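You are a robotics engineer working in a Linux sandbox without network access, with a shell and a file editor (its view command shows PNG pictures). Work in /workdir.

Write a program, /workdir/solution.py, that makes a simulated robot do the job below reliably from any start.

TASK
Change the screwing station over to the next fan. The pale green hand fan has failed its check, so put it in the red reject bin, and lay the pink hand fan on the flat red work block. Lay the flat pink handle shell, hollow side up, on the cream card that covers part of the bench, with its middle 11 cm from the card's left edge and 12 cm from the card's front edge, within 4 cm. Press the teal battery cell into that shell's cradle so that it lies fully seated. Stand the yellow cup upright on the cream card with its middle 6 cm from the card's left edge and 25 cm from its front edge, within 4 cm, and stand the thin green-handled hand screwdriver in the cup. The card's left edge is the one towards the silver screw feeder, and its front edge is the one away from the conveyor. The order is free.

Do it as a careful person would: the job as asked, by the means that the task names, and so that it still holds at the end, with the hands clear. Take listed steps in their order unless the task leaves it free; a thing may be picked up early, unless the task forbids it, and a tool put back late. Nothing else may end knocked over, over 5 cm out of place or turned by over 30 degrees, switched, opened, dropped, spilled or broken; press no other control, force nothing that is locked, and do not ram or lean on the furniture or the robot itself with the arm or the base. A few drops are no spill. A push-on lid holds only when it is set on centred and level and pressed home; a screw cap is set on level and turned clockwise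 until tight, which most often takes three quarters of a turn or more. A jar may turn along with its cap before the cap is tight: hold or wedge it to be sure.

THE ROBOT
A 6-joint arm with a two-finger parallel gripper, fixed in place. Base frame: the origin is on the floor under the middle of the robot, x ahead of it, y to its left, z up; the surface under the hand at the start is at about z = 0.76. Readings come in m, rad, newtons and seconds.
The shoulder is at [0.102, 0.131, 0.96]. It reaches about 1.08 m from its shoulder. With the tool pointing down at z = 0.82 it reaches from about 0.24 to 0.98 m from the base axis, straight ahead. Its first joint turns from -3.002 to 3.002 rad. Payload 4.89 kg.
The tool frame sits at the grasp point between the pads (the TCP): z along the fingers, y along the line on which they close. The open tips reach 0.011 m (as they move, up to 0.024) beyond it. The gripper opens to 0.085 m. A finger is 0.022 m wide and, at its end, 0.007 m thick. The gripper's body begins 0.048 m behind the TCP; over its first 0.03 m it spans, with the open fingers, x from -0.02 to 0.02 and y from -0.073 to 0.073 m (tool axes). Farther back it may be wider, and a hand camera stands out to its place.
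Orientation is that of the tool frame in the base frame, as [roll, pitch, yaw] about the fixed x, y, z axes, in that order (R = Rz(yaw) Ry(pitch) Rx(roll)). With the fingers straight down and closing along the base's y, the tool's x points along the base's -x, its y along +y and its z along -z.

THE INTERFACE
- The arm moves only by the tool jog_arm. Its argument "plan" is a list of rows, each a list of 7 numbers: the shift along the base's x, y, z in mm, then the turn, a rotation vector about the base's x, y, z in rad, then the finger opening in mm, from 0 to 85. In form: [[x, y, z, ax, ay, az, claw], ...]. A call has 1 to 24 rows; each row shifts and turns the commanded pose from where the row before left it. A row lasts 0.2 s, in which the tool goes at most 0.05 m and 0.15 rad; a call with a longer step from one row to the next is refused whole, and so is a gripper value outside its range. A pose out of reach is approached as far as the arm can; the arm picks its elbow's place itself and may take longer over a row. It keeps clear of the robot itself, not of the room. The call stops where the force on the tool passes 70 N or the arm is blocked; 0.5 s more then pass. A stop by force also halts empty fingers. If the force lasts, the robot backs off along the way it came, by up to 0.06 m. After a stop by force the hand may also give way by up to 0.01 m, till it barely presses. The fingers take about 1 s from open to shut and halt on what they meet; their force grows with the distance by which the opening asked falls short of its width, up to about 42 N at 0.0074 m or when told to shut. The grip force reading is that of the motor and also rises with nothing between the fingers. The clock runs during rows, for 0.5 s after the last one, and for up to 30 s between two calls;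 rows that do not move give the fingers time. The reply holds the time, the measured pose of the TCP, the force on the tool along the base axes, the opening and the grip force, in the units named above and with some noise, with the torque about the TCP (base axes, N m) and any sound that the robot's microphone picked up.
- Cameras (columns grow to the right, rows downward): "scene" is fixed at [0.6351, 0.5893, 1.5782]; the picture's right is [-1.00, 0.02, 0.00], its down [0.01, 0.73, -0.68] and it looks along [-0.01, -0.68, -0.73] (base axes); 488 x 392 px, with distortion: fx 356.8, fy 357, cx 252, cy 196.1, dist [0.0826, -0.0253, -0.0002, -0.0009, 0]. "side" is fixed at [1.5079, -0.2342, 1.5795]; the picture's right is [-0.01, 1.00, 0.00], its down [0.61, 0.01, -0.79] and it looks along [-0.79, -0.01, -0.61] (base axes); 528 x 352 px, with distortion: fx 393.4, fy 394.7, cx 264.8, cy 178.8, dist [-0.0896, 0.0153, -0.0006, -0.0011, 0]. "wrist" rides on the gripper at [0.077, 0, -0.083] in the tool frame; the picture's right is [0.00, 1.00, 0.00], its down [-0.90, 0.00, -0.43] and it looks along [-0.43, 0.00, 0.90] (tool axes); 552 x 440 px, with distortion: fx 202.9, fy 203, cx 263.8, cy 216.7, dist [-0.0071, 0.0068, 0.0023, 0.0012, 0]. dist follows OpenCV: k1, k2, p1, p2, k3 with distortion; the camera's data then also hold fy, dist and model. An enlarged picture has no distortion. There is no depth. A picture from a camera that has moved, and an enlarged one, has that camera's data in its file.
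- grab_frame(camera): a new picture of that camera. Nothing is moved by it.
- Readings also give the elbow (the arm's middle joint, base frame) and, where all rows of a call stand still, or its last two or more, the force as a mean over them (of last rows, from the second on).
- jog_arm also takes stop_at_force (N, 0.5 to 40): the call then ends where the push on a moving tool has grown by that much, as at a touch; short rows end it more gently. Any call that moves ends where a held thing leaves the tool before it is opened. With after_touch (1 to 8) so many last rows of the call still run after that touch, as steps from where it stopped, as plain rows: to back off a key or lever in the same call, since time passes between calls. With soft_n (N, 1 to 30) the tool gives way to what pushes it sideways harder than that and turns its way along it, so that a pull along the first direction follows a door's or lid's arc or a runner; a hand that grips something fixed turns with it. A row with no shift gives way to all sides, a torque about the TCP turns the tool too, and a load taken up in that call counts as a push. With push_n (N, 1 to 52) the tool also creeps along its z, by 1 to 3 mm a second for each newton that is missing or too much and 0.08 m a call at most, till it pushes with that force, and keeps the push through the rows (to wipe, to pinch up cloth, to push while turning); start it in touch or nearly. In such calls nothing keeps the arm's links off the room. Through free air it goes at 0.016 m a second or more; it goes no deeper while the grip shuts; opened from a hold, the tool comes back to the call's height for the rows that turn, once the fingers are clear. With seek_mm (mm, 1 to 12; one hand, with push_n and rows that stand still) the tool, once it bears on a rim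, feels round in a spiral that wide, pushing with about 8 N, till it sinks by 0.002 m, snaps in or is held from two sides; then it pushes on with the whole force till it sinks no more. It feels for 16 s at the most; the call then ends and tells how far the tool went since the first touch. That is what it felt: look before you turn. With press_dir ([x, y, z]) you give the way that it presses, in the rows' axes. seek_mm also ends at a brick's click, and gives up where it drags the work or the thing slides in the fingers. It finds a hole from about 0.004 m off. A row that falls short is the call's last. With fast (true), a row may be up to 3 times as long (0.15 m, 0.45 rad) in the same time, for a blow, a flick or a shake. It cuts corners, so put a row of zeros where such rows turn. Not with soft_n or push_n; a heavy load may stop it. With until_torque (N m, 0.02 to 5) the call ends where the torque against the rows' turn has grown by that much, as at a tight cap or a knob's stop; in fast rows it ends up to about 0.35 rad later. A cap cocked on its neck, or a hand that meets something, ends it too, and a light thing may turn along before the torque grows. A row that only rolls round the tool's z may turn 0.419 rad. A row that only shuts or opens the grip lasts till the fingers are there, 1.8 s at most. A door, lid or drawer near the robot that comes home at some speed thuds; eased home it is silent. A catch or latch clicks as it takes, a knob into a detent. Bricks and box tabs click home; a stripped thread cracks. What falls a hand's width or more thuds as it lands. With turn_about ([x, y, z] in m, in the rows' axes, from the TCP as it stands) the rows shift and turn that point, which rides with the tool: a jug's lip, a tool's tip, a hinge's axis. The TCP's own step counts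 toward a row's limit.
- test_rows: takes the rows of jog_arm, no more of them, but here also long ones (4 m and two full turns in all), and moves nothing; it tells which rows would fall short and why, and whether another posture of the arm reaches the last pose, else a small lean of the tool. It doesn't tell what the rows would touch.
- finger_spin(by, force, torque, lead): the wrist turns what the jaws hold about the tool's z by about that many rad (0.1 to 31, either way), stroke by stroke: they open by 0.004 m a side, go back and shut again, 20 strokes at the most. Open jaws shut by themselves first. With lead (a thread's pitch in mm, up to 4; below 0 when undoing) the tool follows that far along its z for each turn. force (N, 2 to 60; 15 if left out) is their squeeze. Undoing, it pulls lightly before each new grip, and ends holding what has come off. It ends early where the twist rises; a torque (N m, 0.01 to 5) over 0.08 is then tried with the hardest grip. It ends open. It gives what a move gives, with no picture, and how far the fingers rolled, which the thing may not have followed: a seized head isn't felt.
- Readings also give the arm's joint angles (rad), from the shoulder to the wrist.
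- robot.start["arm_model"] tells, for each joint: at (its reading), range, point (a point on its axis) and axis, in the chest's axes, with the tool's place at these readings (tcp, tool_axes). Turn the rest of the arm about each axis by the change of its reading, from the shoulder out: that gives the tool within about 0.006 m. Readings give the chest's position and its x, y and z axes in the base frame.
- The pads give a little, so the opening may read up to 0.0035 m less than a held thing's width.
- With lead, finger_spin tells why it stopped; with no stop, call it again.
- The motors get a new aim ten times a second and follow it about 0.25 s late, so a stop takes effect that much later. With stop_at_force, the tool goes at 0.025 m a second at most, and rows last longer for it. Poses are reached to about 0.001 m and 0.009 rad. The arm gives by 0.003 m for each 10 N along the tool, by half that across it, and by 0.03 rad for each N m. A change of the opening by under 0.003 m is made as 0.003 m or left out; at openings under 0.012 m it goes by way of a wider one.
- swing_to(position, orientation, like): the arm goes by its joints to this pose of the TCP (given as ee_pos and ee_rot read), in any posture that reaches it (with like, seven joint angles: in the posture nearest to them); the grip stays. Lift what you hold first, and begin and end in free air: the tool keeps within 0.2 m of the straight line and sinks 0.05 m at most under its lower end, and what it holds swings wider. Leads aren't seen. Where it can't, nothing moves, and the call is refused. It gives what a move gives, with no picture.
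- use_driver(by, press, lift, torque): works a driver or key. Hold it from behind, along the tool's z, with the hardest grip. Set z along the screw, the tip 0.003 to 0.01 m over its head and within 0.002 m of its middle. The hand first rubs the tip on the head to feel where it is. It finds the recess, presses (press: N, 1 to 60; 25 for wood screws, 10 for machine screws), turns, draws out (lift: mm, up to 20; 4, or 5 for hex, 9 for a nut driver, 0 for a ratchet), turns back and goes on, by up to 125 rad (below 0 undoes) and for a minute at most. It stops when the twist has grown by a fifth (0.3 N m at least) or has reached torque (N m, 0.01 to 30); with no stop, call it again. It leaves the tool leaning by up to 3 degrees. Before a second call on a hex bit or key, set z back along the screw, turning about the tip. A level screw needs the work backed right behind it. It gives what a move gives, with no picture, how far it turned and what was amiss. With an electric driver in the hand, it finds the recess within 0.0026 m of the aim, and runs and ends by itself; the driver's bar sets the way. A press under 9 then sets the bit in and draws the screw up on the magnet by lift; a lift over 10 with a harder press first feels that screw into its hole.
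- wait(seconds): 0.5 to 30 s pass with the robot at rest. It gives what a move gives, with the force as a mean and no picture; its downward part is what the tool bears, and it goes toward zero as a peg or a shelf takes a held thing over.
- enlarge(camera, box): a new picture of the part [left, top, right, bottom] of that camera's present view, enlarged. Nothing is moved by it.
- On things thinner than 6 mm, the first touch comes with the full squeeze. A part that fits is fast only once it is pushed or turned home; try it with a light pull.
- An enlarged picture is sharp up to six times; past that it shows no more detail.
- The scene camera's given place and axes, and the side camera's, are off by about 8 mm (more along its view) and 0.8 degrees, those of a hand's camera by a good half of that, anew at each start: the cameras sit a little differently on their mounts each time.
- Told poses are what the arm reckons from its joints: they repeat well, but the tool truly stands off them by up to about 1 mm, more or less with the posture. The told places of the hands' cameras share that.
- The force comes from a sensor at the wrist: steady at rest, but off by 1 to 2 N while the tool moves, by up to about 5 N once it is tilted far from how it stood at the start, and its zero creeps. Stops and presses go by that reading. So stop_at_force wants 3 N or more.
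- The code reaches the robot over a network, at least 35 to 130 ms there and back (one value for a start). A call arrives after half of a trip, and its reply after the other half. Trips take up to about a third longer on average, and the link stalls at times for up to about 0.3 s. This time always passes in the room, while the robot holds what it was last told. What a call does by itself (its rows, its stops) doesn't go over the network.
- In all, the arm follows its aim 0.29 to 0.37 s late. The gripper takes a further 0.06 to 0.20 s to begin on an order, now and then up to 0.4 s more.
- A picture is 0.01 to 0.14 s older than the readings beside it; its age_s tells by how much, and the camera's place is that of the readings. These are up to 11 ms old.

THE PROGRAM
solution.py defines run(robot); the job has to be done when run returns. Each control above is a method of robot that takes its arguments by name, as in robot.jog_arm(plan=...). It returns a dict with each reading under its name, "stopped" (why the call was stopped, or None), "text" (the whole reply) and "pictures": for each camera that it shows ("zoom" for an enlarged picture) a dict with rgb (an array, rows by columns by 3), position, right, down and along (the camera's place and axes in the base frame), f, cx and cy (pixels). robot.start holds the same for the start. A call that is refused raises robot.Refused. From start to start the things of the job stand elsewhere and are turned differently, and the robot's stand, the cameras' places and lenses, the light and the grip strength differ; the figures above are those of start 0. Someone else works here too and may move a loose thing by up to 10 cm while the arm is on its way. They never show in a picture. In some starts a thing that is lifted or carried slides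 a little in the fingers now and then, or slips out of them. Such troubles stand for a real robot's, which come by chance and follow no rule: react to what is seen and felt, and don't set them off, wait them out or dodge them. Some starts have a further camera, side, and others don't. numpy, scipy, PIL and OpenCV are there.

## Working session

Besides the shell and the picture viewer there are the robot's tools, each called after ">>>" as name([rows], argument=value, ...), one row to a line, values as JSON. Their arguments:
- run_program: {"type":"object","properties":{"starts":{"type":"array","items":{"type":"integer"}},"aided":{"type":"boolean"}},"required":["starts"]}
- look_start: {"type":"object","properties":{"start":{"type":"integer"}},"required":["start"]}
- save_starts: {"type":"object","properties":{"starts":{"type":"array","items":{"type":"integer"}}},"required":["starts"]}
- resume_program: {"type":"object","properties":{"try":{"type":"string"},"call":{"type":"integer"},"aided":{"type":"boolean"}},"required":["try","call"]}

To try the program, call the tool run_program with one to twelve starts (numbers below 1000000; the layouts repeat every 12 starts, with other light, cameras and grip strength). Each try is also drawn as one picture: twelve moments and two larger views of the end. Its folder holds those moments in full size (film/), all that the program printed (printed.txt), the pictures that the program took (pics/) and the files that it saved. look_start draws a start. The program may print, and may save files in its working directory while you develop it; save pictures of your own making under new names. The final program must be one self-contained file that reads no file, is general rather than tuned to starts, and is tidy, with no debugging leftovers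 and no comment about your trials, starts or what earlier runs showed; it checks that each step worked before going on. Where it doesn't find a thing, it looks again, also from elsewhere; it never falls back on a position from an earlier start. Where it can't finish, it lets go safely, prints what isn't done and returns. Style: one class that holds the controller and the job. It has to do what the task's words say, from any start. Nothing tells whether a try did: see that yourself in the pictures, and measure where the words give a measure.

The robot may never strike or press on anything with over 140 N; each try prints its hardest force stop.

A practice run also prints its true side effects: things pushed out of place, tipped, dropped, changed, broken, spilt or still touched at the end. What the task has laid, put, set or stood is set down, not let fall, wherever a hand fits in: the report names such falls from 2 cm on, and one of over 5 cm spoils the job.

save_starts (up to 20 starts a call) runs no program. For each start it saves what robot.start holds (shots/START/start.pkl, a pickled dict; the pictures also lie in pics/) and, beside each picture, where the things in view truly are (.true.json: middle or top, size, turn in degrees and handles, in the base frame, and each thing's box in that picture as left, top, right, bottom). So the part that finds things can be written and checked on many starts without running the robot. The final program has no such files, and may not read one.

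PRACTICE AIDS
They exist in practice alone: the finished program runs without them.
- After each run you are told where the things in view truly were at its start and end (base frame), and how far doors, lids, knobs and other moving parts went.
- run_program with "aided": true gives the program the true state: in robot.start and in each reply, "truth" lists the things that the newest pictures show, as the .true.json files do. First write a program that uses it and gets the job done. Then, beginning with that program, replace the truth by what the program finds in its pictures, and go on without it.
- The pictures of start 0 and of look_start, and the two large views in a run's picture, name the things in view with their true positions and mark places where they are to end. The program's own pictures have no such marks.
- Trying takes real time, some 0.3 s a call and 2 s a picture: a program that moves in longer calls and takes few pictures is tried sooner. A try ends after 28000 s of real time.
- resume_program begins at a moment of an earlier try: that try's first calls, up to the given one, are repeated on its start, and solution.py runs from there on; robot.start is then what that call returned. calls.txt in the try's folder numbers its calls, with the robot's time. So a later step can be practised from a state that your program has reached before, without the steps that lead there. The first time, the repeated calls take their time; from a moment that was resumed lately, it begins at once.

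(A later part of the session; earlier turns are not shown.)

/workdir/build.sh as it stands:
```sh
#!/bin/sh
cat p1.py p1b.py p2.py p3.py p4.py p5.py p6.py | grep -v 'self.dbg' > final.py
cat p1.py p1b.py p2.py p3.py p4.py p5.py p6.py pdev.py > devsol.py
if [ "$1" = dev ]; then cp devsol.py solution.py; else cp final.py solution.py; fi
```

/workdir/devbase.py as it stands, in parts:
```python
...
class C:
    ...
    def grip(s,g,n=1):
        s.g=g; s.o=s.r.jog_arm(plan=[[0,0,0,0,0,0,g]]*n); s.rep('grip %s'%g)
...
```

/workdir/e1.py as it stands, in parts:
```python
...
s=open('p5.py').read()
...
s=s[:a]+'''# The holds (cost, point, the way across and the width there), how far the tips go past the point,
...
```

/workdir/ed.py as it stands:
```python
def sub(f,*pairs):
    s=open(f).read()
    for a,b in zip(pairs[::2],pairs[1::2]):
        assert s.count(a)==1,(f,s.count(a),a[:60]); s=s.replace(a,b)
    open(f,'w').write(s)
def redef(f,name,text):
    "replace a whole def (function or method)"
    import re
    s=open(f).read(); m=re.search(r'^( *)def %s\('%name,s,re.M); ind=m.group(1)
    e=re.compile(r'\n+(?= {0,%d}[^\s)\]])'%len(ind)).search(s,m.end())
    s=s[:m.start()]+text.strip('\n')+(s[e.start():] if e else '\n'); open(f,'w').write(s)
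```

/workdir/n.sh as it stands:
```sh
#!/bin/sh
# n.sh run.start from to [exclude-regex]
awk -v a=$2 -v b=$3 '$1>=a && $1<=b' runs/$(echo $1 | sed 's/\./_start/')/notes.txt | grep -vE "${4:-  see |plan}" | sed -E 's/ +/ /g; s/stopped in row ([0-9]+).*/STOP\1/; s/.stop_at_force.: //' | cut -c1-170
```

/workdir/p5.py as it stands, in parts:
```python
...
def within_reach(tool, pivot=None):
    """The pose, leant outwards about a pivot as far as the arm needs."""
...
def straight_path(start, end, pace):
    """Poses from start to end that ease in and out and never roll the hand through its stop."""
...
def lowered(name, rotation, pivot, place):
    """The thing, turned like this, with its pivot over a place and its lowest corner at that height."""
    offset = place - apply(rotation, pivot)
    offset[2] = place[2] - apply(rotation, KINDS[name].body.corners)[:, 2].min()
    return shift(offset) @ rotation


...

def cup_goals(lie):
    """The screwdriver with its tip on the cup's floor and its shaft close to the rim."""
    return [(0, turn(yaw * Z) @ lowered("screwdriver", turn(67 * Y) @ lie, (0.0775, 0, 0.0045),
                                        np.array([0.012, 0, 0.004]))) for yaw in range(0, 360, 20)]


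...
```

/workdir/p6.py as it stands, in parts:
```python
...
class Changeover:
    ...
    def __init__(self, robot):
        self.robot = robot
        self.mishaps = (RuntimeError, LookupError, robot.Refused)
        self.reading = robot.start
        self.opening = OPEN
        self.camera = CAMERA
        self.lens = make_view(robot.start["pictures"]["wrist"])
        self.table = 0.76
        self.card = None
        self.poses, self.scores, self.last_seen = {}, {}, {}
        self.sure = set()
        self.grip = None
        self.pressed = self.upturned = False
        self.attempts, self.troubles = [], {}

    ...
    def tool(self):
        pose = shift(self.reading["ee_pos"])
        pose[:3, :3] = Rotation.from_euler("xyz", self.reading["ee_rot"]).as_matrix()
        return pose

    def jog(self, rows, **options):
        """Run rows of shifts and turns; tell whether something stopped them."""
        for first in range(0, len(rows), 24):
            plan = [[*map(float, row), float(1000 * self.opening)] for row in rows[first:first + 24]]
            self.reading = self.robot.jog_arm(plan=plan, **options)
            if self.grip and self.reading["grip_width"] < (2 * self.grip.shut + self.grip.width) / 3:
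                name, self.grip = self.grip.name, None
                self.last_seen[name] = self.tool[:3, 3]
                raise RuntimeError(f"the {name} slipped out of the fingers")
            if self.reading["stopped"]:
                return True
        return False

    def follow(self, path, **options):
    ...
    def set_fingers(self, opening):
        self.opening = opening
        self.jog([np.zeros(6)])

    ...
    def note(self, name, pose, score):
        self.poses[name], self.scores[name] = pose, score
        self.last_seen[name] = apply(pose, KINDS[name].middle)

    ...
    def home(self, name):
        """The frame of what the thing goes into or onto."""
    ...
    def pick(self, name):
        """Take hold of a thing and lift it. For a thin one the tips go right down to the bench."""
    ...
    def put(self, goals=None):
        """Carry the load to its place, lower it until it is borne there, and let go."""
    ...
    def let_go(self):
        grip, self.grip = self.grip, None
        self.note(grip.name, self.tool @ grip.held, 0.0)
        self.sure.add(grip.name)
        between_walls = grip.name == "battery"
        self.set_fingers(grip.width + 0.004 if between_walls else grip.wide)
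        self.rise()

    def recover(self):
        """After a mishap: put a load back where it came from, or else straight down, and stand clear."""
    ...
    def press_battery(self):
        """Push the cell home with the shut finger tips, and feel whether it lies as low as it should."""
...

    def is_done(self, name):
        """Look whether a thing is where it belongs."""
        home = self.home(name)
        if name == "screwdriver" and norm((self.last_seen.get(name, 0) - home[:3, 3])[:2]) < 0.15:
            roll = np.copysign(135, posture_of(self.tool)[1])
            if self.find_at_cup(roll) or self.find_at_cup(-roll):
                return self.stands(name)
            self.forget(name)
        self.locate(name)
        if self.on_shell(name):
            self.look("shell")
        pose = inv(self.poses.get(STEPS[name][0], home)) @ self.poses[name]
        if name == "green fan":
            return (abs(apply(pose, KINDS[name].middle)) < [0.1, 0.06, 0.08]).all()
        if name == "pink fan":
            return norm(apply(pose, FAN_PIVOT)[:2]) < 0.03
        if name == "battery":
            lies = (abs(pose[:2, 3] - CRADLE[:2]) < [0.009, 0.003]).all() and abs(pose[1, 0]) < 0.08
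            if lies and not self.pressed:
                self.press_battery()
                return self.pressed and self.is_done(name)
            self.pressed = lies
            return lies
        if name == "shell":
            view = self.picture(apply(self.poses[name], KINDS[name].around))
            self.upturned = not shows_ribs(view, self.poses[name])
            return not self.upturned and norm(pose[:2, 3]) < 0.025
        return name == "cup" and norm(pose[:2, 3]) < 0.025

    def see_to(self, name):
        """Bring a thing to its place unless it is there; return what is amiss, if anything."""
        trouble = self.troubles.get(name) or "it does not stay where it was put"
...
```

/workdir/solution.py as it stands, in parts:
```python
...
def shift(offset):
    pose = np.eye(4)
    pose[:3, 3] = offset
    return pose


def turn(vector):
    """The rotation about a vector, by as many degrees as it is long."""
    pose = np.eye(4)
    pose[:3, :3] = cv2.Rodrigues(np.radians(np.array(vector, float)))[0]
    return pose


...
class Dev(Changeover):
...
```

View /workdir/runs/022_start91/film.png

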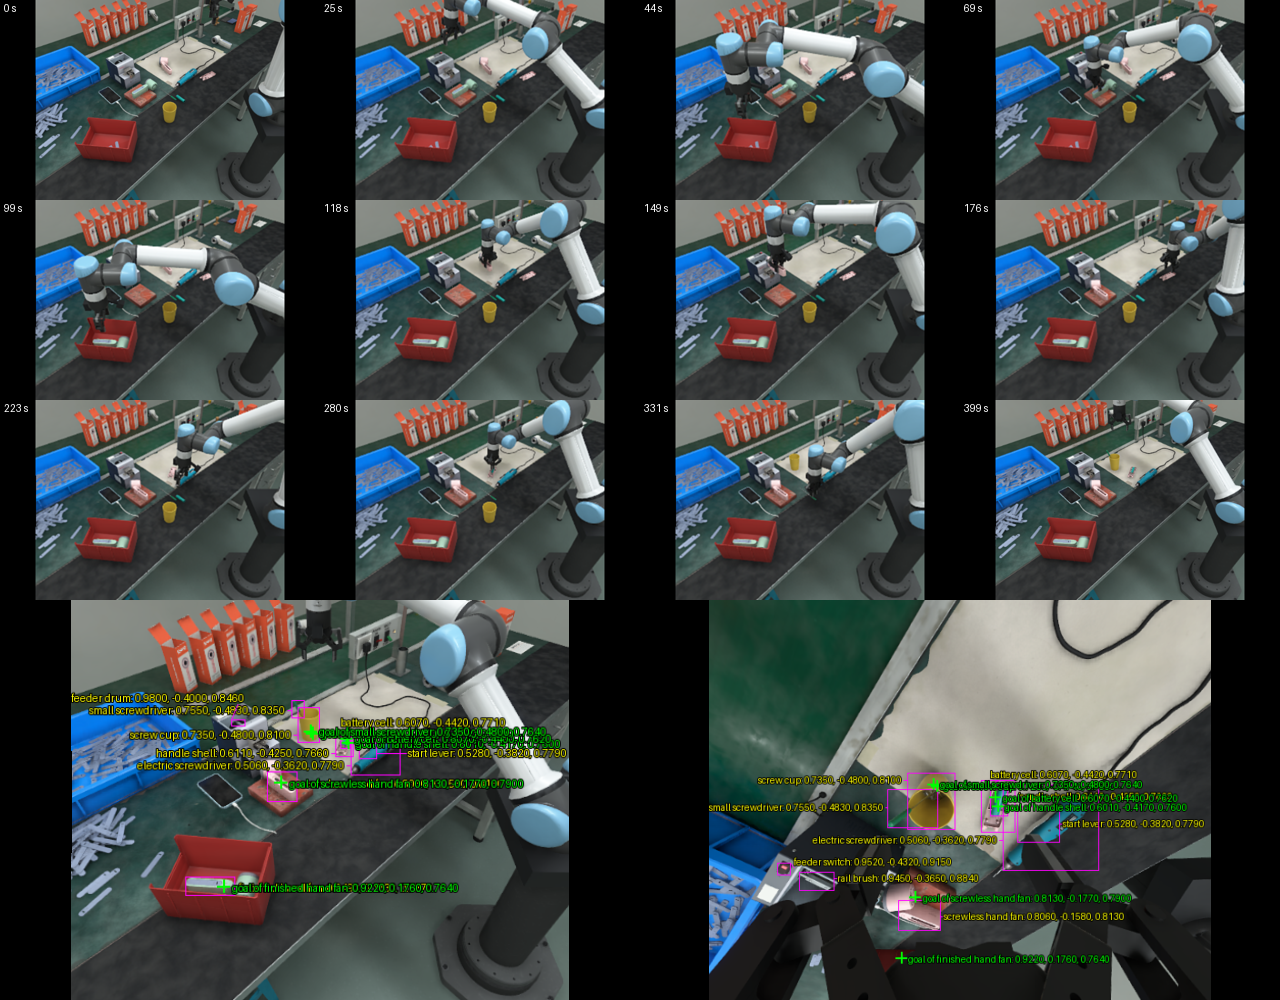

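```bash
cd /workdir && export OMP_NUM_THREADS=1 && cat px3.py px4.py && python - <<'E'
from ed import *
sub('p6.py','''        self.sure = set()
''','''        self.sure, self.fallen = set(), set()
''','''                self.last_seen[name] = self.tool[:3, 3]
                raise''','''                self.last_seen[name] = self.tool[:3, 3]
                self.fallen.add(name)
                raise''','''        self.sure.add(grip.name)
''','''        self.sure.add(grip.name)
        self.fallen.discard(grip.name)
''','''    def is_done(self, name):
''','''    def in_place(self, name):
''','''            if lies and not self.pressed:
                self.press_battery()
                return self.pressed and self.is_done(name)
            self.pressed = lies
            return lies
''','''            self.pressed &= lies
            return lies
''')
redef('p6.py','see_to','''
    def is_done(self, name):
        """Tell whether a thing was set down in its place and is still there; the battery is pressed home."""
        if not self.in_place(name) or name in self.fallen:
            return False
        if name == "battery" and not self.pressed:
            self.press_battery()
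            return self.in_place(name) and self.pressed
        return True

    def see_to(self, name):
        """Bring a thing to its place unless that is done; return what is amiss, if anything."""
        trouble = self.troubles.get(name) or "it does not stay where it was put"
        for attempts_left in range(min(5, 8 - self.attempts.count(name)), -1, -1):
            if name in self.fallen and not attempts_left:
                print(f"The {name} has fallen and could not be set down again.")
                self.fallen.remove(name)
            try:
                if self.is_done(name):
                    return None
                if attempts_left:
                    self.attempts.append(name)
                    self.pick(name)
                    self.put()
            except self.mishaps as error:
                trouble = str(error)
                self.recover()
                if isinstance(error, LookupError):
                    break
        return trouble
''')
redef('p5.py','cup_goals','''
def cup_goals(_lie):
    """The screwdriver, however it lay, with its tip on the cup's floor and its shaft close to the rim."""
    leaning = lowered("screwdriver", turn(67 * Y), (0.0775, 0, 0.0045), np.array([0.012, 0, 0.004]))
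    return [(0, turn(yaw * Z) @ leaning) for yaw in range(0, 360, 20)]
''')
E
cat > px7.py <<'E'
CAP=520
_lower=Dev.lower
def lower(s,tool,beyond=0.0):
    done=s.__dict__.setdefault('staged',set())
    if s.grip and s.grip.name not in done:
        n=s.grip.name; done.add(n)
        h={'green fan':.07,'pink fan':.04,'shell':.05,'battery':.03,'cup':.02,'screwdriver':.06}[n]
        s.follow(straight_path(s.tool,within_reach(shift(h*Z)@tool),.02))
        g=s.grip; s.grip=None; s.set_fingers(g.wide); s.last_seen[n]=s.tool[:3,3]; s.fallen.add(n); s.robot.louds=-9
        s.robot.note('STAGED'); raise RuntimeError('staged '+n)
    return _lower(s,tool,beyond)
Dev.lower=lower
E
./build.sh dev; cat px7.py >> solution.py
```

```text
def _run(s):
    s.survey(); s.locate('bin')
    B=s.poses['bin']; c=B[:3,3]; out=unit(c*[1,1,0])
    side=-np.sign(B[:3,1]@out)
    G=frame(np.r_[1.04*out[:2],c[2]],np.cross(-side*out,Z),Z)
    L=min((frame([0,side*.0715,.125],k*X,-Z) for k in(1,-1)),key=lambda l:abs(posture_of(B@l)[1]))
    s.opening=.03; t=within_reach(B@L); s.travel(within_reach(shift(.06*Z)@t)); s.lower(t); s.set_fingers(0.)
    s.follow(straight_path(s.tool,within_reach(G@L),.01)); s.set_fingers(.03); s.forget('bin'); s.rise(.1)
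    s.locate('bin'); print(s.see_to('green fan'))
Dev.run=_run
CAP=620
import zlib
def _follow(s,path,**o):
    g=s.grip
    if not hasattr(s,'left'): s.left=dict(DROPS); s.rng=np.random.default_rng(zlib.crc32(s.robot.start['pictures']['wrist']['rgb'].tobytes()))
    if g and not o and s.left.get(g.name) and norm((path[-1]-s.tool)[:2,3])>.1:
        low=[i for i,p in enumerate(path[:-2]) if apply(p@g.held,KINDS[g.name].body.corners)[:,2].min()<s.table+.085]
        near=[i for i in low if s.room(shift((s.table-apply(path[i]@g.held,KINDS[g.name].body.corners)[:,2].min())*Z)@path[i],g.width,g)<.025]
        if low:
            s.left[g.name]-=1; k=s.rng.choice(near or low); rows=[]
            for i,(a,b) in enumerate(zip([s.tool,*path],path[:k+3])):
                st=1000*(b[:3,3]-a[:3,3]); sp=Rotation.from_matrix(b[:3,:3]@a[:3,:3].T).as_rotvec(); n=1+int(max(norm(st)/49,norm(sp)/.147))
                rows+=[[*map(float,np.r_[st,sp]/n),1000*float(s.opening if i<k else min(.085,g.width+.012))]]*n
            for i in range(0,len(rows),24): s.reading=s.robot.jog_arm(plan=rows[i:i+24])
            s.robot.note('DROP',g.name,ps(path[k]@g.held)); s.jog([np.zeros(6)]*6)
    return Changeover.follow(s,path,**o)
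Dev.follow=_follow
DROPS={'pink fan':1,'shell':1,'battery':2,'cup':1,'screwdriver':1}
```

>>> run_program(starts=[72,74,76,78], aided=true)

```text
start 72: the program ran to its end; ended at 741 s after 398 calls; force stops 0; side effects: fan was dropped, not set down; finished hand fan was let fall 8 cm into its place; picture: runs/023_start72/film.png
truly, at the start (base frame, m): finished hand fan middle [0.847, -0.214, 0.81], turned -135.0 degrees; reject bin top [0.786, 0.142, 0.764], turned 58.0 degrees; screwless hand fan middle [0.685, -0.485, 0.784], turned -57.0 degrees; red work block top [0.848, -0.212, 0.79], turned -135.0 degrees; handle shell middle [0.528, -0.206, 0.766], turned -42.0 degrees; cream card cover top [0.615, -0.587, 0.76], turned -135.0 degrees; battery cell middle [0.601, -0.194, 0.769], turned 43.0 degrees; handle shell top [0.517, -0.196, 0.762], turned -42.0 degrees; screw cup middle [0.678, -0.032, 0.81], turned 28.0 degrees; small screwdriver middle [0.68, -0.242, 0.764], turned -136.0 degrees; screw cup top [0.678, -0.032, 0.764], turned 28.0 degrees; electric screwdriver middle [0.542, -0.397, 0.779], turned -130.0 degrees; driver bit middle [0.631, -0.292, 0.777], turned to -0.0 degrees (shut 0.0, open 360.0); start lever middle [0.563, -0.417, 0.779], turned to -0.0 degrees (shut 0.0, open 6.0)
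truly, at the end (base frame, m): finished hand fan middle [0.819, 0.121, 0.787], turned 149.0 degrees; screwless hand fan middle [0.841, -0.196, 0.813], turned -41.0 degrees; red work block top [0.849, -0.212, 0.79], turned -135.0 degrees; handle shell middle [0.639, -0.462, 0.766], turned -47.0 degrees; cream card cover top [0.615, -0.587, 0.76], turned -135.0 degrees; battery cell middle [0.626, -0.45, 0.771], turned 43.0 degrees; handle shell top [0.628, -0.451, 0.762], turned -47.0 degrees; screw cup middle [0.766, -0.517, 0.81], turned 2.0 degrees; small screwdriver middle [0.779, -0.53, 0.834], turned 43.0 degrees; screw cup top [0.766, -0.517, 0.764], turned 2.0 degrees; feeder switch middle [0.987, -0.467, 0.915], turned to 12.0 degrees (shut -12.0, open 12.0); start lever middle [0.563, -0.417, 0.779], turned to -0.0 degrees (shut 0.0, open 6.0); rail brush middle [0.98, -0.4, 0.884], turned to 0.0 degrees (shut -30.0, open 30.0); electric screwdriver middle [0.542, -0.397, 0.779], turned -130.0 degrees; screw feeder middle [0.965, -0.385, 0.836], turned -135.0 degrees; driver bit middle [0.631, -0.292, 0.777], turned to -0.0 degrees (shut 0.0, open 360.0)
truly, parts that move: driver bit turns from 0 (shut) to 360 (open) degrees: -0 at the start, -0 to -0 on the way, -0 at the end; start lever turns from 0 (shut) to 6 (open) degrees: -0 at the start, -0 to -0 on the way, -0 at the end; fan head turns from 0 (shut) to 80 (open) degrees: 40 at the start, 0 to 42.2 on the way, 42.2 at the end; fan impeller turns from 0 (shut) to 360 (open) degrees: -0 at the start, -0 to 2.6 on the way, 2.3 at the end; feeder switch turns from -12 (shut) to 12 (open) degrees: 12 at the start, 12 to 12 on the way, 12 at the end; rail brush turns from -30 (shut) to 30 (open) degrees: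 -0 at the start, -0 to -0 on the way, 0 at the end; feeder drum turns from 0 (shut) to 360 (open) degrees: -0 at the start, -0 to -0 on the way, 0 at the end; fan button slides from 0 (shut) to 1 (open) mm: -0 at the start, -0 to -0 on the way, -0 at the end
 38   82.2 TROUBLE staged green fan
 82  179.7 TROUBLE staged pink fan
119  244.0 TROUBLE staged shell
156  302.0 TROUBLE staged battery
170  321.9 TROUBLE the battery slipped out of the fingers
184  341.9 TROUBLE the battery slipped out of the fingers
198  361.7 TROUBLE the battery slipped out of the fingers
212  381.3 TROUBLE the battery slipped out of the fingers
The battery has fallen and could not be set down again.
241  432.9 TROUBLE staged cup
278  497.4 TROUBLE staged screwdriver
343  637.5 TROUBLE the screwdriver is nowhere to be seen

start 74: the program ran to its end; ended at 588 s after 321 calls; force stops 0; side effects: fan was dropped, not set down; finished hand fan was let fall 7 cm into its place; handle shell was let fall 4 cm into its place; picture: runs/023_start74/film.png
truly, at the start (base frame, m): finished hand fan middle [0.882, -0.249, 0.81], turned -135.0 degrees; reject bin top [1.008, 0.243, 0.764], turned -127.0 degrees; screwless hand fan middle [0.721, -0.52, 0.784], turned -57.0 degrees; red work block top [0.884, -0.247, 0.79], turned -135.0 degrees; handle shell middle [0.452, -0.406, 0.766], turned 172.0 degrees; cream card cover top [0.651, -0.622, 0.76], turned -135.0 degrees; battery cell middle [0.636, -0.23, 0.769], turned 43.0 degrees; handle shell top [0.467, -0.409, 0.762], turned 172.0 degrees; screw cup middle [0.733, -0.12, 0.81], turned 70.0 degrees; small screwdriver middle [0.716, -0.278, 0.764], turned -136.0 degrees; screw cup top [0.733, -0.12,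 0.764], turned 70.0 degrees; driver bit middle [0.666, -0.328, 0.777], turned to -0.0 degrees (shut 0.0, open 360.0)
truly, at the end (base frame, m): finished hand fan middle [1.0, 0.288, 0.787], turned -53.0 degrees; reject bin top [1.008, 0.243, 0.764], turned -127.0 degrees; screwless hand fan middle [0.875, -0.225, 0.813], turned -42.0 degrees; red work block top [0.884, -0.247, 0.79], turned -135.0 degrees; handle shell middle [0.671, -0.491, 0.766], turned -165.0 degrees; cream card cover top [0.651, -0.622, 0.76], turned -135.0 degrees; battery cell middle [0.688, -0.487, 0.771], turned -75.0 degrees; handle shell top [0.685, -0.487, 0.762], turned -165.0 degrees; screw cup middle [0.802, -0.553, 0.81], turned 65.0 degrees; small screwdriver middle [0.819, -0.559, 0.834], turned 59.0 degrees; screw cup top [0.802, -0.553, 0.764], turned 65.0 degrees; start lever middle [0.599, -0.452, 0.779], turned to -0.0 degrees (shut 0.0, open 6.0); feeder switch middle [1.023, -0.502, 0.915], turned to 12.0 degrees (shut -12.0, open 12.0); electric screwdriver middle [0.577, -0.433, 0.779], turned -130.0 degrees; rail brush middle [1.015, -0.436, 0.884], turned to -0.0 degrees (shut -30.0, open 30.0); driver bit middle [0.666, -0.328, 0.777], turned to -0.0 degrees (shut 0.0, open 360.0)
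truly, parts that move: driver bit turns from 0 (shut) to 360 (open) degrees: -0 at the start, -0 to -0 on the way, -0 at the end; fan head turns from 0 (shut) to 80 (open) degrees: 40 at the start, 0 to 40.8 on the way, 40.8 at the end; start lever turns from 0 (shut) to 6 (open) degrees: -0 at the start, -0 to -0 on the way, -0 at the end; fan impeller turns from 0 (shut) to 360 (open) degrees: -0 at the start, -0 to 6.1 on the way, 1.9 at the end; feeder switch turns from -12 (shut) to 12 (open) degrees: 12 at the start, 12 to 12 on the way, 12 at the end; rail brush turns from -30 (shut) to 30 (open) degrees: -0 at the start, -0 to -0 on the way, -0 at the end; feeder drum turns from 0 (shut) to 360 (open) degrees: -0 at the start, -0 to -0 on the way, -0 at the end; fan button slides from 0 (shut) to 1 (open) mm: -0 at the start, -0 to -0 on the way, -0 at the end
 46   97.8 TROUBLE staged green fan
 51  107.6 TROUBLE the fingers cannot get at it
 54  111.7 TROUBLE the fingers cannot get at it
 57  115.8 TROUBLE the fingers cannot get at it
 60  119.8 TROUBLE the fingers cannot get at it
The green fan has fallen and could not be set down again.
 80  156.5 TROUBLE staged pink fan
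117  225.1 TROUBLE staged shell
165  305.7 TROUBLE staged battery
179  328.8 TROUBLE the battery slipped out of the fingers
193  352.5 TROUBLE the fingers did not close on it as they should
205  373.7 TROUBLE the fingers did not close on it as they should
217  394.0 TROUBLE the fingers did not close on it as they should
The battery has fallen and could not be set down again.
243  445.5 TROUBLE staged cup
280  509.2 TROUBLE staged screwdriver

start 76: the program ran to its end; ended at 682 s after 368 calls; force stops 0; side effects: handle shell was let fall 4 cm into its place; picture: runs/023_start76/film.png
truly, at the start (base frame, m): finished hand fan middle [0.847, -0.214, 0.81], turned -135.0 degrees; reject bin top [0.885, 0.148, 0.764], turned 76.0 degrees; screwless hand fan middle [0.685, -0.485, 0.784], turned -57.0 degrees; red work block top [0.848, -0.212, 0.79], turned -135.0 degrees; handle shell middle [0.423, -0.219, 0.766], turned -107.0 degrees; cream card cover top [0.615, -0.587, 0.76], turned -135.0 degrees; battery cell middle [0.601, -0.194, 0.769], turned 43.0 degrees; handle shell top [0.428, -0.205, 0.762], turned -107.0 degrees; screw cup middle [0.722, -0.1, 0.81], turned 40.0 degrees; small screwdriver middle [0.68, -0.242, 0.764], turned -136.0 degrees; screw cup top [0.722, -0.1, 0.764], turned 40.0 degrees; electric screwdriver middle [0.542, -0.397, 0.779], turned -130.0 degrees; start lever middle [0.563, -0.417, 0.779], turned to -0.0 degrees (shut 0.0, open 6.0); driver bit middle [0.631, -0.292, 0.777], turned to -0.0 degrees (shut 0.0, open 360.0)
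truly, at the end (base frame, m): finished hand fan middle [0.927, 0.151, 0.787], turned 162.0 degrees; reject bin top [0.885, 0.148, 0.764], turned 76.0 degrees; screwless hand fan middle [0.84, -0.194, 0.813], turned -42.0 degrees; red work block top [0.849, -0.212, 0.79], turned -135.0 degrees; handle shell middle [0.632, -0.457, 0.766], turned -105.0 degrees; cream card cover top [0.615, -0.587, 0.76], turned -135.0 degrees; battery cell middle [0.637, -0.439, 0.771], turned -16.0 degrees; handle shell top [0.636, -0.442, 0.762], turned -105.0 degrees; screw cup middle [0.763, -0.515, 0.81], turned 11.0 degrees; small screwdriver middle [0.777, -0.516, 0.833], turned 90.0 degrees; screw cup top [0.763, -0.515, 0.764], turned 11.0 degrees; feeder switch middle [0.987, -0.467, 0.915], turned to 12.0 degrees (shut -12.0, open 12.0); start lever middle [0.563, -0.417, 0.779], turned to -0.0 degrees (shut 0.0, open 6.0); electric screwdriver middle [0.542, -0.397, 0.779], turned -130.0 degrees; rail brush middle [0.98, -0.4, 0.884], turned to -0.0 degrees (shut -30.0, open 30.0); screw feeder middle [0.965, -0.385, 0.836], turned -135.0 degrees
truly, parts that move: start lever turns from 0 (shut) to 6 (open) degrees: -0 at the start, -0 to -0 on the way, -0 at the end; driver bit turns from 0 (shut) to 360 (open) degrees: -0 at the start, -0 to -0 on the way, -0 at the end; fan head turns from 0 (shut) to 80 (open) degrees: 40 at the start, 0 to 42.7 on the way, 42.7 at the end; power switch turns from -28 (shut) to 28 (open) degrees: 28 at the start, 28 to 28 on the way, 28 at the end; fan impeller turns from 0 (shut) to 360 (open) degrees: -0 at the start, -0 to 2.9 on the way, 1.9 at the end; rail brush turns from -30 (shut) to 30 (open) degrees: -0 at the start, -0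 to -0 on the way, -0 at the end; feeder switch turns from -12 (shut) to 12 (open) degrees: 12 at the start, 12 to 12 on the way, 12 at the end; feeder drum turns from 0 (shut) to 360 (open) degrees: -0 at the start, -0 to -0 on the way, -0 at the end
 42   86.8 TROUBLE staged green fan
 86  175.9 TROUBLE staged pink fan
128  256.6 TROUBLE the shell slipped out of the fingers
146  287.7 TROUBLE staged shell
160  312.6 TROUBLE the shell slipped out of the fingers
197  375.9 TROUBLE staged battery
211  399.2 TROUBLE the battery slipped out of the fingers
225  423.2 TROUBLE the battery slipped out of the fingers
239  446.8 TROUBLE the battery slipped out of the fingers
253  470.4 TROUBLE the battery slipped out of the fingers
The battery has fallen and could not be set down again.
281  526.1 TROUBLE staged cup
327  604.3 TROUBLE staged screwdriver

start 78: the program ran to its end; ended at 602 s after 341 calls; force stops 0; side effects: fan was dropped, not set down; finished hand fan was let fall 7 cm into its place; picture: runs/023_start78/film.png
truly, at the start (base frame, m): finished hand fan middle [0.847, -0.214, 0.81], turned -135.0 degrees; screwless hand fan middle [0.685, -0.485, 0.784], turned -57.0 degrees; red work block top [0.848, -0.212, 0.79], turned -135.0 degrees; handle shell middle [0.319, -0.327, 0.766], turned 82.0 degrees; cream card cover top [0.615, -0.587, 0.76], turned -135.0 degrees; battery cell middle [0.601, -0.194, 0.769], turned 43.0 degrees; handle shell top [0.317, -0.342, 0.762], turned 82.0 degrees; screw cup middle [0.67, -0.057, 0.81], turned -71.0 degrees; small screwdriver middle [0.68, -0.242, 0.764], turned -136.0 degrees; screw cup top [0.67, -0.057, 0.764], turned -71.0 degrees; electric screwdriver middle [0.542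, -0.397, 0.779], turned -130.0 degrees
truly, at the end (base frame, m): finished hand fan middle [0.991, 0.166, 0.787], turned 35.0 degrees; screwless hand fan middle [0.842, -0.194, 0.813], turned -42.0 degrees; red work block top [0.848, -0.212, 0.79], turned -135.0 degrees; handle shell middle [0.643, -0.459, 0.766], turned 77.0 degrees; cream card cover top [0.615, -0.587, 0.76], turned -135.0 degrees; battery cell middle [0.64, -0.475, 0.771], turned -13.0 degrees; handle shell top [0.639, -0.474, 0.762], turned 77.0 degrees; screw cup middle [0.771, -0.516, 0.81], turned -92.0 degrees; small screwdriver middle [0.789, -0.516, 0.834], turned 88.0 degrees; screw cup top [0.771, -0.516, 0.764], turned -92.0 degrees; feeder switch middle [0.987, -0.467, 0.915], turned to 12.0 degrees (shut -12.0, open 12.0); start lever middle [0.563, -0.417, 0.779], turned to -0.0 degrees (shut 0.0, open 6.0); rail brush middle [0.98, -0.4, 0.884], turned to -0.0 degrees (shut -30.0, open 30.0); electric screwdriver middle [0.542, -0.397, 0.779], turned -130.0 degrees; screw feeder middle [0.965, -0.385, 0.836], turned -135.0 degrees; driver bit middle [0.631, -0.292, 0.777], turned to -0.0 degrees (shut 0.0, open 360.0)
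truly, parts that move: fan impeller turns from 0 (shut) to 360 (open) degrees: -0 at the start, -0 to 3 on the way, 1.8 at the end; fan head turns from 0 (shut) to 80 (open) degrees: 40 at the start, 0 to 41.3 on the way, 41.3 at the end; start lever turns from 0 (shut) to 6 (open) degrees: -0 at the start, -0 to -0 on the way, -0 at the end; power switch turns from -28 (shut) to 28 (open) degrees: 28 at the start, 28 to 28 on the way, 28 at the end; driver bit turns from 0 (shut) to 360 (open) degrees: -0 at the start, -0 to -0 on the way, -0 at the end; feeder switch turns from -12 (shut) to 12 (open) degrees: 12 at the start, 12 to 12 on the way, 12 at the end; rail brush turns from -30 (shut) to 30 (open) degrees: -0 at the start, -0 to -0 on the way, -0 at the end; feeder drum turns from 0 (shut) to 360 (open) degrees: -0 at the start, -0 to -0 on the way, -0 at the end
 54  103.1 TROUBLE staged green fan
 95  184.7 TROUBLE staged pink fan
141  263.8 TROUBLE staged shell
178  324.8 TROUBLE staged battery
192  346.5 TROUBLE the battery slipped out of the fingers
206  368.0 TROUBLE the battery slipped out of the fingers
220  389.4 TROUBLE the battery slipped out of the fingers
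234  411.4 TROUBLE the battery slipped out of the fingers
The battery has fallen and could not be set down again.
263  465.5 TROUBLE staged cup
300  527.8 TROUBLE staged screwdriver
```

```bash
cd /workdir && ./n.sh 023.72 36 66 '  see |plan|still|locate' | cut -c1-140; echo; for s in 72 74 76 78; do grep -E "truth (green fan|shell|pink fan|cup|screwdriver)|STAGED" runs/023_start$s/notes.txt | sed -E 's/ +/ /g' | awk '$1>30' | cut -c1-90; echo; done
```

```text
 36 77.6 load green fan False [0. 0. 0.] 0.0 0.92 0.97
 37 80.8 jog 11 [0.8254, 0.1159, 0.8907] F [-0.2, 0.4, -1.5] g 12.0 0.024 23.2 
 37 80.8 held green fan [0.816, 0.122, 0.869] 148.0 4 [12.8 0.2 20.8] 
 38 82.2 jog 1 [0.8254, 0.1158, 0.8916] F [-0.2, -0.1, 0.6] g 38.0 0.0384 0.0 
 38 82.2 truth green fan [0.831, 0.117, 0.787] 150.0 3 MOVED 84
 38 82.2 STAGED
 38 82.2 TROUBLE staged green fan
 39 84.0 jog 5 [0.8257, 0.1157, 0.9313] F [0.6, 0.3, 0.2] g 38.0 0.0384 0.0 
 40 86.7 jog 10 [0.8256, 0.1158, 1.0402] F [0.2, -0.4, -0.2] g 85.0 0.0852 0.0 
 42 89.9 jog 6 [0.8037, 0.1321, 0.9648] F [0.2, -0.2, 0.3] g 85.0 0.0852 0.2 
 43 89.9 SEE green fan True (0.8323 0.1163 0.8040 y150.3 p-3 t176) 0.91 d1.4
 43 89.9 is_done green fan False
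 43 89.9 pick green fan
 44 94.8 jog 9 [0.8441, 0.1098, 0.9334] F [0.0, -0.1, 0.5] g 85.0 0.0852 0.1 
 45 94.8 SEE green fan True (0.8286 0.1158 0.7641 y150.5 p-3 t4) 0.92 d40.1
 46 99.7 jog 5 [0.8454, 0.1081, 0.933] F [-0.1, -0.1, -0.4] g 85.0 0.0852 0.0 
 47 99.7 SEE green fan True (0.8307 0.1161 0.8040 y150.7 p-3 t176) 0.91 d40.0
 48 104.5 jog 5 [0.8416, 0.11, 0.9328] F [0.6, -0.1, -0.2] g 85.0 0.0852 0.1 
 49 104.5 SEE green fan True (0.8285 0.1158 0.7641 y150.5 p-3 t4) 0.92 d40.0
 50 109.7 jog 5 [0.8452, 0.1076, 0.9333] F [0.0, -0.1, -0.1] g 85.0 0.0852 0.1 
 51 109.7 SEE green fan True (0.8282 0.1160 0.7641 y150.7 p-3 t4) 0.91 d0.4
 52 115.0 jog 4 [0.8452, 0.1077, 0.9321] F [-0.1, 0.1, -0.2] g 31.0 0.0308 0.1 
 53 116.0 jog 1 [0.8452, 0.1077, 0.9321] F [0.0, 0.4, 0.1] g 31.0 0.0308 0.1 
 55 122.3 jog 7 {4.5} [0.8449, 0.1085, 0.8028] F [-0.2, 0.4, 0.4] g 31.0 0.0308 0.1 
 56 123.7 jog 1 [0.845, 0.1085, 0.8029] F [0.2, 0.3, 0.7] g 12.0 0.024 22.1 
 57 126.6 jog 11 [0.8452, 0.1086, 0.9527] F [-0.4, 0.0, -1.6] g 12.0 0.024 22.9 
 57 126.6 held green fan [0.83, 0.116, 0.937] 151.0 4 [13.9 -0.4 18.4] 
 57 126.6 put
 58 129.1 jog 7 [0.8272, 0.1156, 1.0202] F [0.3, -0.2, -1.3] g 12.0 0.024 22.5 
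 58 129.1 held green fan [0.815, 0.122, 1.002] 148.0 5 [13.4 -0.3 18.5] 
 59 129.1 SEE bin True (0.7862 0.1405 0.7609 y-31.5 p-0 t0) 0.98 kept
 60 131.6 jog 4 [0.827, 0.1162, 1.0202] F [0.3, -0.2, -1.4] g 12.0 0.024 23.2 
 60 131.6 held green fan [0.815, 0.123, 1.002] 148.0 6 [13.4 -0. 18.5] 
 61 131.6 load green fan False [-0. -0. 0.] -0.0 0.97 0.99
 62 142.6 jog 21 {4.5} [0.8278, 0.1159, 0.8188] F [0.6, -0.5, 0.1] g 12.0 0.024 22.6 STOP17
 62 142.6 held green fan [0.816, 0.123, 0.801] 148.0 5 [13.4 0.3 18.1] 
 62 142.6 let_go
 63 143.8 jog 1 [0.8274, 0.1162, 0.8189] F [-0.3, -0.2, 0.1] g 31.0 0.0316 0.1 
 63 143.8 truth green fan [0.819, 0.121, 0.787] 149.0 3 MOVED 14
 64 146.3 jog 9 [0.8272, 0.1163, 0.9286] F [-0.2, -0.5, 0.3] g 31.0 0.0316 0.0 
 65 148.9 jog 9 [0.7893, 0.1386, 0.9653] F [0.5, -0.2, 0.0] g 85.0 0.0852 0.0 
 66 148.9 SEE green fan True (0.8209 0.1200 0.8040 y148.9 p-3 t176) 0.91 d26.6
 66 148.9 is_done green fan True

 38 82.2 truth green fan [0.831, 0.117, 0.787] 150.0 3 MOVED 84
 38 82.2 STAGED
 63 143.8 truth green fan [0.819, 0.121, 0.787] 149.0 3 MOVED 14
 82 179.7 truth pink fan [0.838, -0.19, 0.813] -48.0 4 MOVED 40
 82 179.7 STAGED
119 244.0 truth shell [0.642, -0.459, 0.766] -44.0 0 MOVED 49
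119 244.0 STAGED
132 262.3 truth shell [0.641, -0.46, 0.767] -44.0 0 
156 302.0 STAGED
241 432.9 truth cup [0.768, -0.517, 0.81] -10.0 0 MOVED 20
241 432.9 STAGED
278 497.4 truth screwdriver [0.782, -0.521, 0.836] 79.0 32 MOVED 61
278 497.4 STAGED

 46 97.8 truth green fan [1.0, 0.288, 0.787] -53.0 4 MOVED 99
 46 97.8 STAGED
 80 156.5 truth pink fan [0.881, -0.225, 0.813] -43.0 4 MOVED 41
 80 156.5 STAGED
117 225.1 truth shell [0.674, -0.498, 0.766] -164.0 0 MOVED 49
117 225.1 STAGED
126 241.5 truth shell [0.714, -0.537, 0.766] -164.0 0 MOVED 56
127 242.5 truth shell [0.721, -0.544, 0.766] -163.0 0 MOVED 10
165 305.7 STAGED
216 391.5 truth shell [0.67, -0.491, 0.766] -164.0 0 
243 445.5 truth cup [0.802, -0.552, 0.81] 54.0 0 MOVED 20
243 445.5 STAGED
280 509.2 truth screwdriver [0.818, -0.555, 0.836] 77.0 33 MOVED 61
280 509.2 STAGED
292 530.0 truth screwdriver [0.818, -0.563, 0.836] 80.0 31 
298 547.3 truth screwdriver [0.819, -0.559, 0.834] 59.0 27 

 42 86.8 truth green fan [0.931, 0.135, 0.787] 164.0 3 MOVED 84
 42 86.8 STAGED
 66 137.8 truth green fan [0.927, 0.151, 0.787] 162.0 3 MOVED 20
 86 175.9 truth pink fan [0.837, -0.191, 0.813] -47.0 4 MOVED 41
 86 175.9 STAGED
146 287.7 truth shell [0.637, -0.457, 0.766] -105.0 0 MOVED 48
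146 287.7 STAGED
173 335.0 truth shell [0.638, -0.458, 0.768] -105.0 6 
178 342.8 truth shell [0.635, -0.459, 0.766] -105.0 0 
197 375.9 STAGED
281 526.1 truth cup [0.765, -0.516, 0.811] 24.0 0 MOVED 16
281 526.1 STAGED
306 569.0 truth screwdriver [0.729, -0.288, 0.764] -136.0 90 MOVED 67
307 570.0 truth screwdriver [0.748, -0.306, 0.764] -136.0 90 MOVED 26
327 604.3 truth screwdriver [0.779, -0.516, 0.836] 90.0 32 MOVED 62
327 604.3 STAGED
339 624.6 truth screwdriver [0.779, -0.518, 0.836] 90.0 32 
345 640.4 truth screwdriver [0.777, -0.515, 0.833] 86.0 28 

 54 103.1 truth green fan [0.986, 0.175, 0.787] 39.0 3 MOVED 86
 54 103.1 STAGED
 75 147.5 truth green fan [0.991, 0.166, 0.787] 35.0 3 MOVED 10
 95 184.7 truth pink fan [0.844, -0.188, 0.813] -46.0 4 MOVED 40
 95 184.7 STAGED
123 236.6 truth shell [0.362, -0.308, 0.766] 78.0 0 MOVED 47
124 237.5 truth shell [0.373, -0.303, 0.766] 76.0 0 MOVED 12
141 263.8 truth shell [0.642, -0.458, 0.766] 76.0 0 MOVED 50
141 263.8 STAGED
178 324.8 STAGED
219 388.2 truth shell [0.643, -0.46, 0.766] 77.0 0 
263 465.5 truth cup [0.77, -0.517, 0.81] -108.0 0 MOVED 21
263 465.5 STAGED
292 511.2 truth screwdriver [0.682, -0.241, 0.765] -135.0 90 
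300 527.8 truth screwdriver [0.787, -0.514, 0.836] 92.0 31 MOVED 61
300 527.8 STAGED
312 546.7 truth screwdriver [0.788, -0.516, 0.836] 93.0 31 
318 562.2 truth screwdriver [0.789, -0.516, 0.834] 88.0 27 
```

```bash
cd /workdir && ./n.sh 023.72 155 172 '  see |still|locate' | cut -c1-160; ./n.sh 023.72 214 226 '  see |still|locate' | cut -c1-160; echo; ./n.sh 023.72 278 300 '  see |still' | cut -c1-160
```

```text
155 300.7 jog 3 [0.625, -0.4478, 0.8202] F [0.3, -0.5, -0.7] g 8.0 0.0176 20.2 
155 300.7 held battery [0.629, -0.452, 0.801] 45.0 90 [-5.8 -0.1 19.2] 
156 302.0 jog 1 [0.6249, -0.4478, 0.8202] F [0.3, -0.1, 0.3] g 32.0 0.0316 0.1 
156 302.0 truth battery [0.629, -0.447, 0.771] 43.0 90 MOVED 30
156 302.0 STAGED
156 302.0 TROUBLE staged battery
157 303.8 jog 5 [0.6252, -0.4474, 0.8603] F [0.7, 0.6, -0.7] g 32.0 0.0316 0.1 
158 306.3 jog 9 [0.6251, -0.4479, 1.0415] F [0.3, 0.4, 0.1] g 85.0 0.0852 0.1 
160 309.0 jog 7 [0.6305, -0.4494, 0.9238] F [0.4, 0.3, 0.2] g 85.0 0.0852 0.2 
161 309.0 SEE battery True (0.6299 -0.4490 0.7609 y133.5 p-0 t0) 0.94 d0.3
162 309.0 SEE shell True (0.6398 -0.4606 0.7609 y-46.2 p-0 t0) 0.98 d2.1
162 309.0 is_done battery False
162 309.0 pick battery
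162 309.0 plan battery grip (0.6299 -0.4490 0.7889 y133.5 p-0 t180) 1.3 put (0.6294 -0.4497 0.7909 y133.8 p-0 t180) thing (0.6294 -0.4497 0.7629 y133.8 p-0 t0) 
163 312.5 jog 6 [0.6293, -0.4491, 0.8589] F [-0.4, -0.2, 0.7] g 85.0 0.0852 0.0 
164 312.5 SEE battery True (0.6301 -0.4488 0.7609 y133.6 p-0 t0) 0.92 d0.3
164 312.5 plan battery grip (0.6301 -0.4488 0.7889 y133.6 p-0 t180) 1.3 put (0.6294 -0.4497 0.7909 y133.8 p-0 t180) thing (0.6294 -0.4497 0.7629 y133.8 p-0 t0) 
165 316.1 jog 5 [0.6306, -0.4482, 0.8191] F [0.3, 0.1, 0.3] g 32.0 0.032 0.1 
166 317.1 jog 1 [0.6305, -0.4481, 0.819] F [0.5, -0.1, 0.6] g 32.0 0.032 0.0 
168 319.3 jog 7 {4.5} [0.6302, -0.4494, 0.7958] F [0.4, 0.0, 1.5] g 32.0 0.032 0.1 STOP7
169 320.6 jog 1 [0.63, -0.4496, 0.7968] F [0.0, -0.2, 3.1] g 8.0 0.016 16.2 
170 321.9 jog 4 [0.6301, -0.4493, 0.8179] F [0.1, 0.3, 0.5] g 8.0 0.008 0.1 STOP4
170 321.9 held battery [0.628, -0.448, 0.771] 43.0 90 [ 2.5 -0.6 46.9] 
170 321.9 TROUBLE the battery slipped out of the fingers
171 323.6 jog 5 [0.6299, -0.4493, 0.8582] F [0.1, 0.4, 0.0] g 8.0 0.008 0.1 
172 326.2 jog 9 [0.6298, -0.449, 1.0407] F [-0.1, 0.4, 0.2] g 85.0 0.0852 0.0 
214 385.6 jog 9 [0.6282, -0.4514, 1.0413] F [-0.1, 0.2, -0.1] g 85.0 0.0852 0.0 
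216 388.3 jog 7 [0.6276, -0.4518, 0.9236] F [0.3, 0.6, -0.4] g 85.0 0.0852 0.0 
217 388.3 SEE battery True (0.6278 -0.4518 0.7609 y133.6 p-0 t0) 0.94 d0.9
218 388.3 SEE shell True (0.6382 -0.4626 0.7609 y-46.2 p-0 t0) 0.98 d0.8
218 388.3 press_battery
219 392.4 jog 7 [0.6276, -0.4516, 0.8233] F [-0.4, 0.0, 0.4] g 0.0 0.0 17.7 
220 393.3 jog 1 [0.6277, -0.4514, 0.8236] F [-0.6, 0.1, 0.6] g 0.0 0.0 17.2 
221 396.3 jog 11 {4.5} [0.6278, -0.4517, 0.8034] F [0.7, -0.1, 0.9] g 0.0 0.0 16.9 STOP11
222 399.0 jog 10 {'push_n': 28} [0.6279, -0.4518, 0.8032] F [-5.0, 6.2, 29.4] g 0.0 0.0 13.1 
223 400.8 jog 5 [0.6278, -0.4517, 0.8299] F [0.3, 0.1, 0.0] g 0.0 0.0 17.1 
224 402.8 jog 6 [0.6279, -0.4516, 0.9244] F [0.4, -0.3, -0.1] g 85.0 0.0852 0.1 
225 402.8 SEE battery True (0.6278 -0.4517 0.7609 y133.4 p-0 t0) 0.93 d0.1
226 402.8 SEE shell True (0.6384 -0.4625 0.7609 y-46.1 p-0 t0) 0.98 d0.2
226 402.8 is_done battery True

278 497.4 jog 1 [0.7869, -0.5201, 0.9572] F [0.9, 1.1, 2.0] g 24.0 0.0236 0.0 
278 497.4 truth screwdriver [0.782, -0.521, 0.836] 79.0 32 MOVED 61
278 497.4 STAGED
278 497.4 TROUBLE staged screwdriver
279 499.2 jog 5 [0.787, -0.52, 0.9972] F [1.3, 0.9, 1.5] g 24.0 0.0236 0.0 
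280 503.6 jog 18 [0.7957, -0.4547, 1.0309] F [-0.1, -0.2, 0.5] g 85.0 0.0852 0.0 
282 506.2 jog 8 [0.7139, -0.566, 1.0303] F [0.4, -0.1, 0.2] g 85.0 0.0852 0.0 
283 506.2 find_at_cup True 0.77 [ 0.047 -0.005 0.125]
283 506.2 is_done screwdriver False
283 506.2 pick screwdriver
283 506.2 plan screwdriver grip (0.8101 -0.5234 0.9077 y-0.0 p-10 t170) 2.7 put (0.7999 -0.5215 0.9080 y-6.5 p-17 t163) thing (0.7887 -0.5206 0.8353 y174.1 p67 
284 508.9 jog 7 [0.8106, -0.5227, 0.9774] F [0.5, 0.0, 1.3] g 85.0 0.0852 0.1 
285 508.9 SEE screwdriver False (0.7900 -0.5234 0.8369 y180.0 p60 t60) 0.00 kept
285 508.9 locate screwdriver
286 515.0 jog 24 [0.8053, -0.5185, 0.9505] F [0.8, -0.2, 0.9] g 85.0 0.0852 0.0 
287 516.7 jog 5 [0.8048, -0.518, 0.9131] F [0.2, -0.1, 0.1] g 85.0 0.0852 0.1 
288 516.7 SEE screwdriver False (0.7900 -0.5234 0.8369 y180.0 p60 t60) 0.00 kept
290 519.6 jog 7 [0.783, -0.5025, 1.0383] F [0.6, -0.1, 0.4] g 85.0 0.0852 0.1 
292 522.5 jog 8 [0.8396, -0.548, 0.9085] F [0.9, -0.1, 0.3] g 85.0 0.0852 0.1 
293 522.5 SEE screwdriver False (0.8189 -0.5492 0.7609 y158.4 p-0 t0) 0.87 kept
295 526.4 jog 12 [0.7157, -0.3817, 1.0414] F [0.6, 0.4, 0.4] g 85.0 0.0852 0.1 
297 530.5 jog 13 [0.5042, -0.5945, 1.0404] F [0.8, 0.1, -0.1] g 85.0 0.0852 0.0 
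299 536.0 jog 22 [0.9093, -0.1667, 1.0408] F [0.6, 0.1, 0.0] g 85.0 0.0852 0.1 
```

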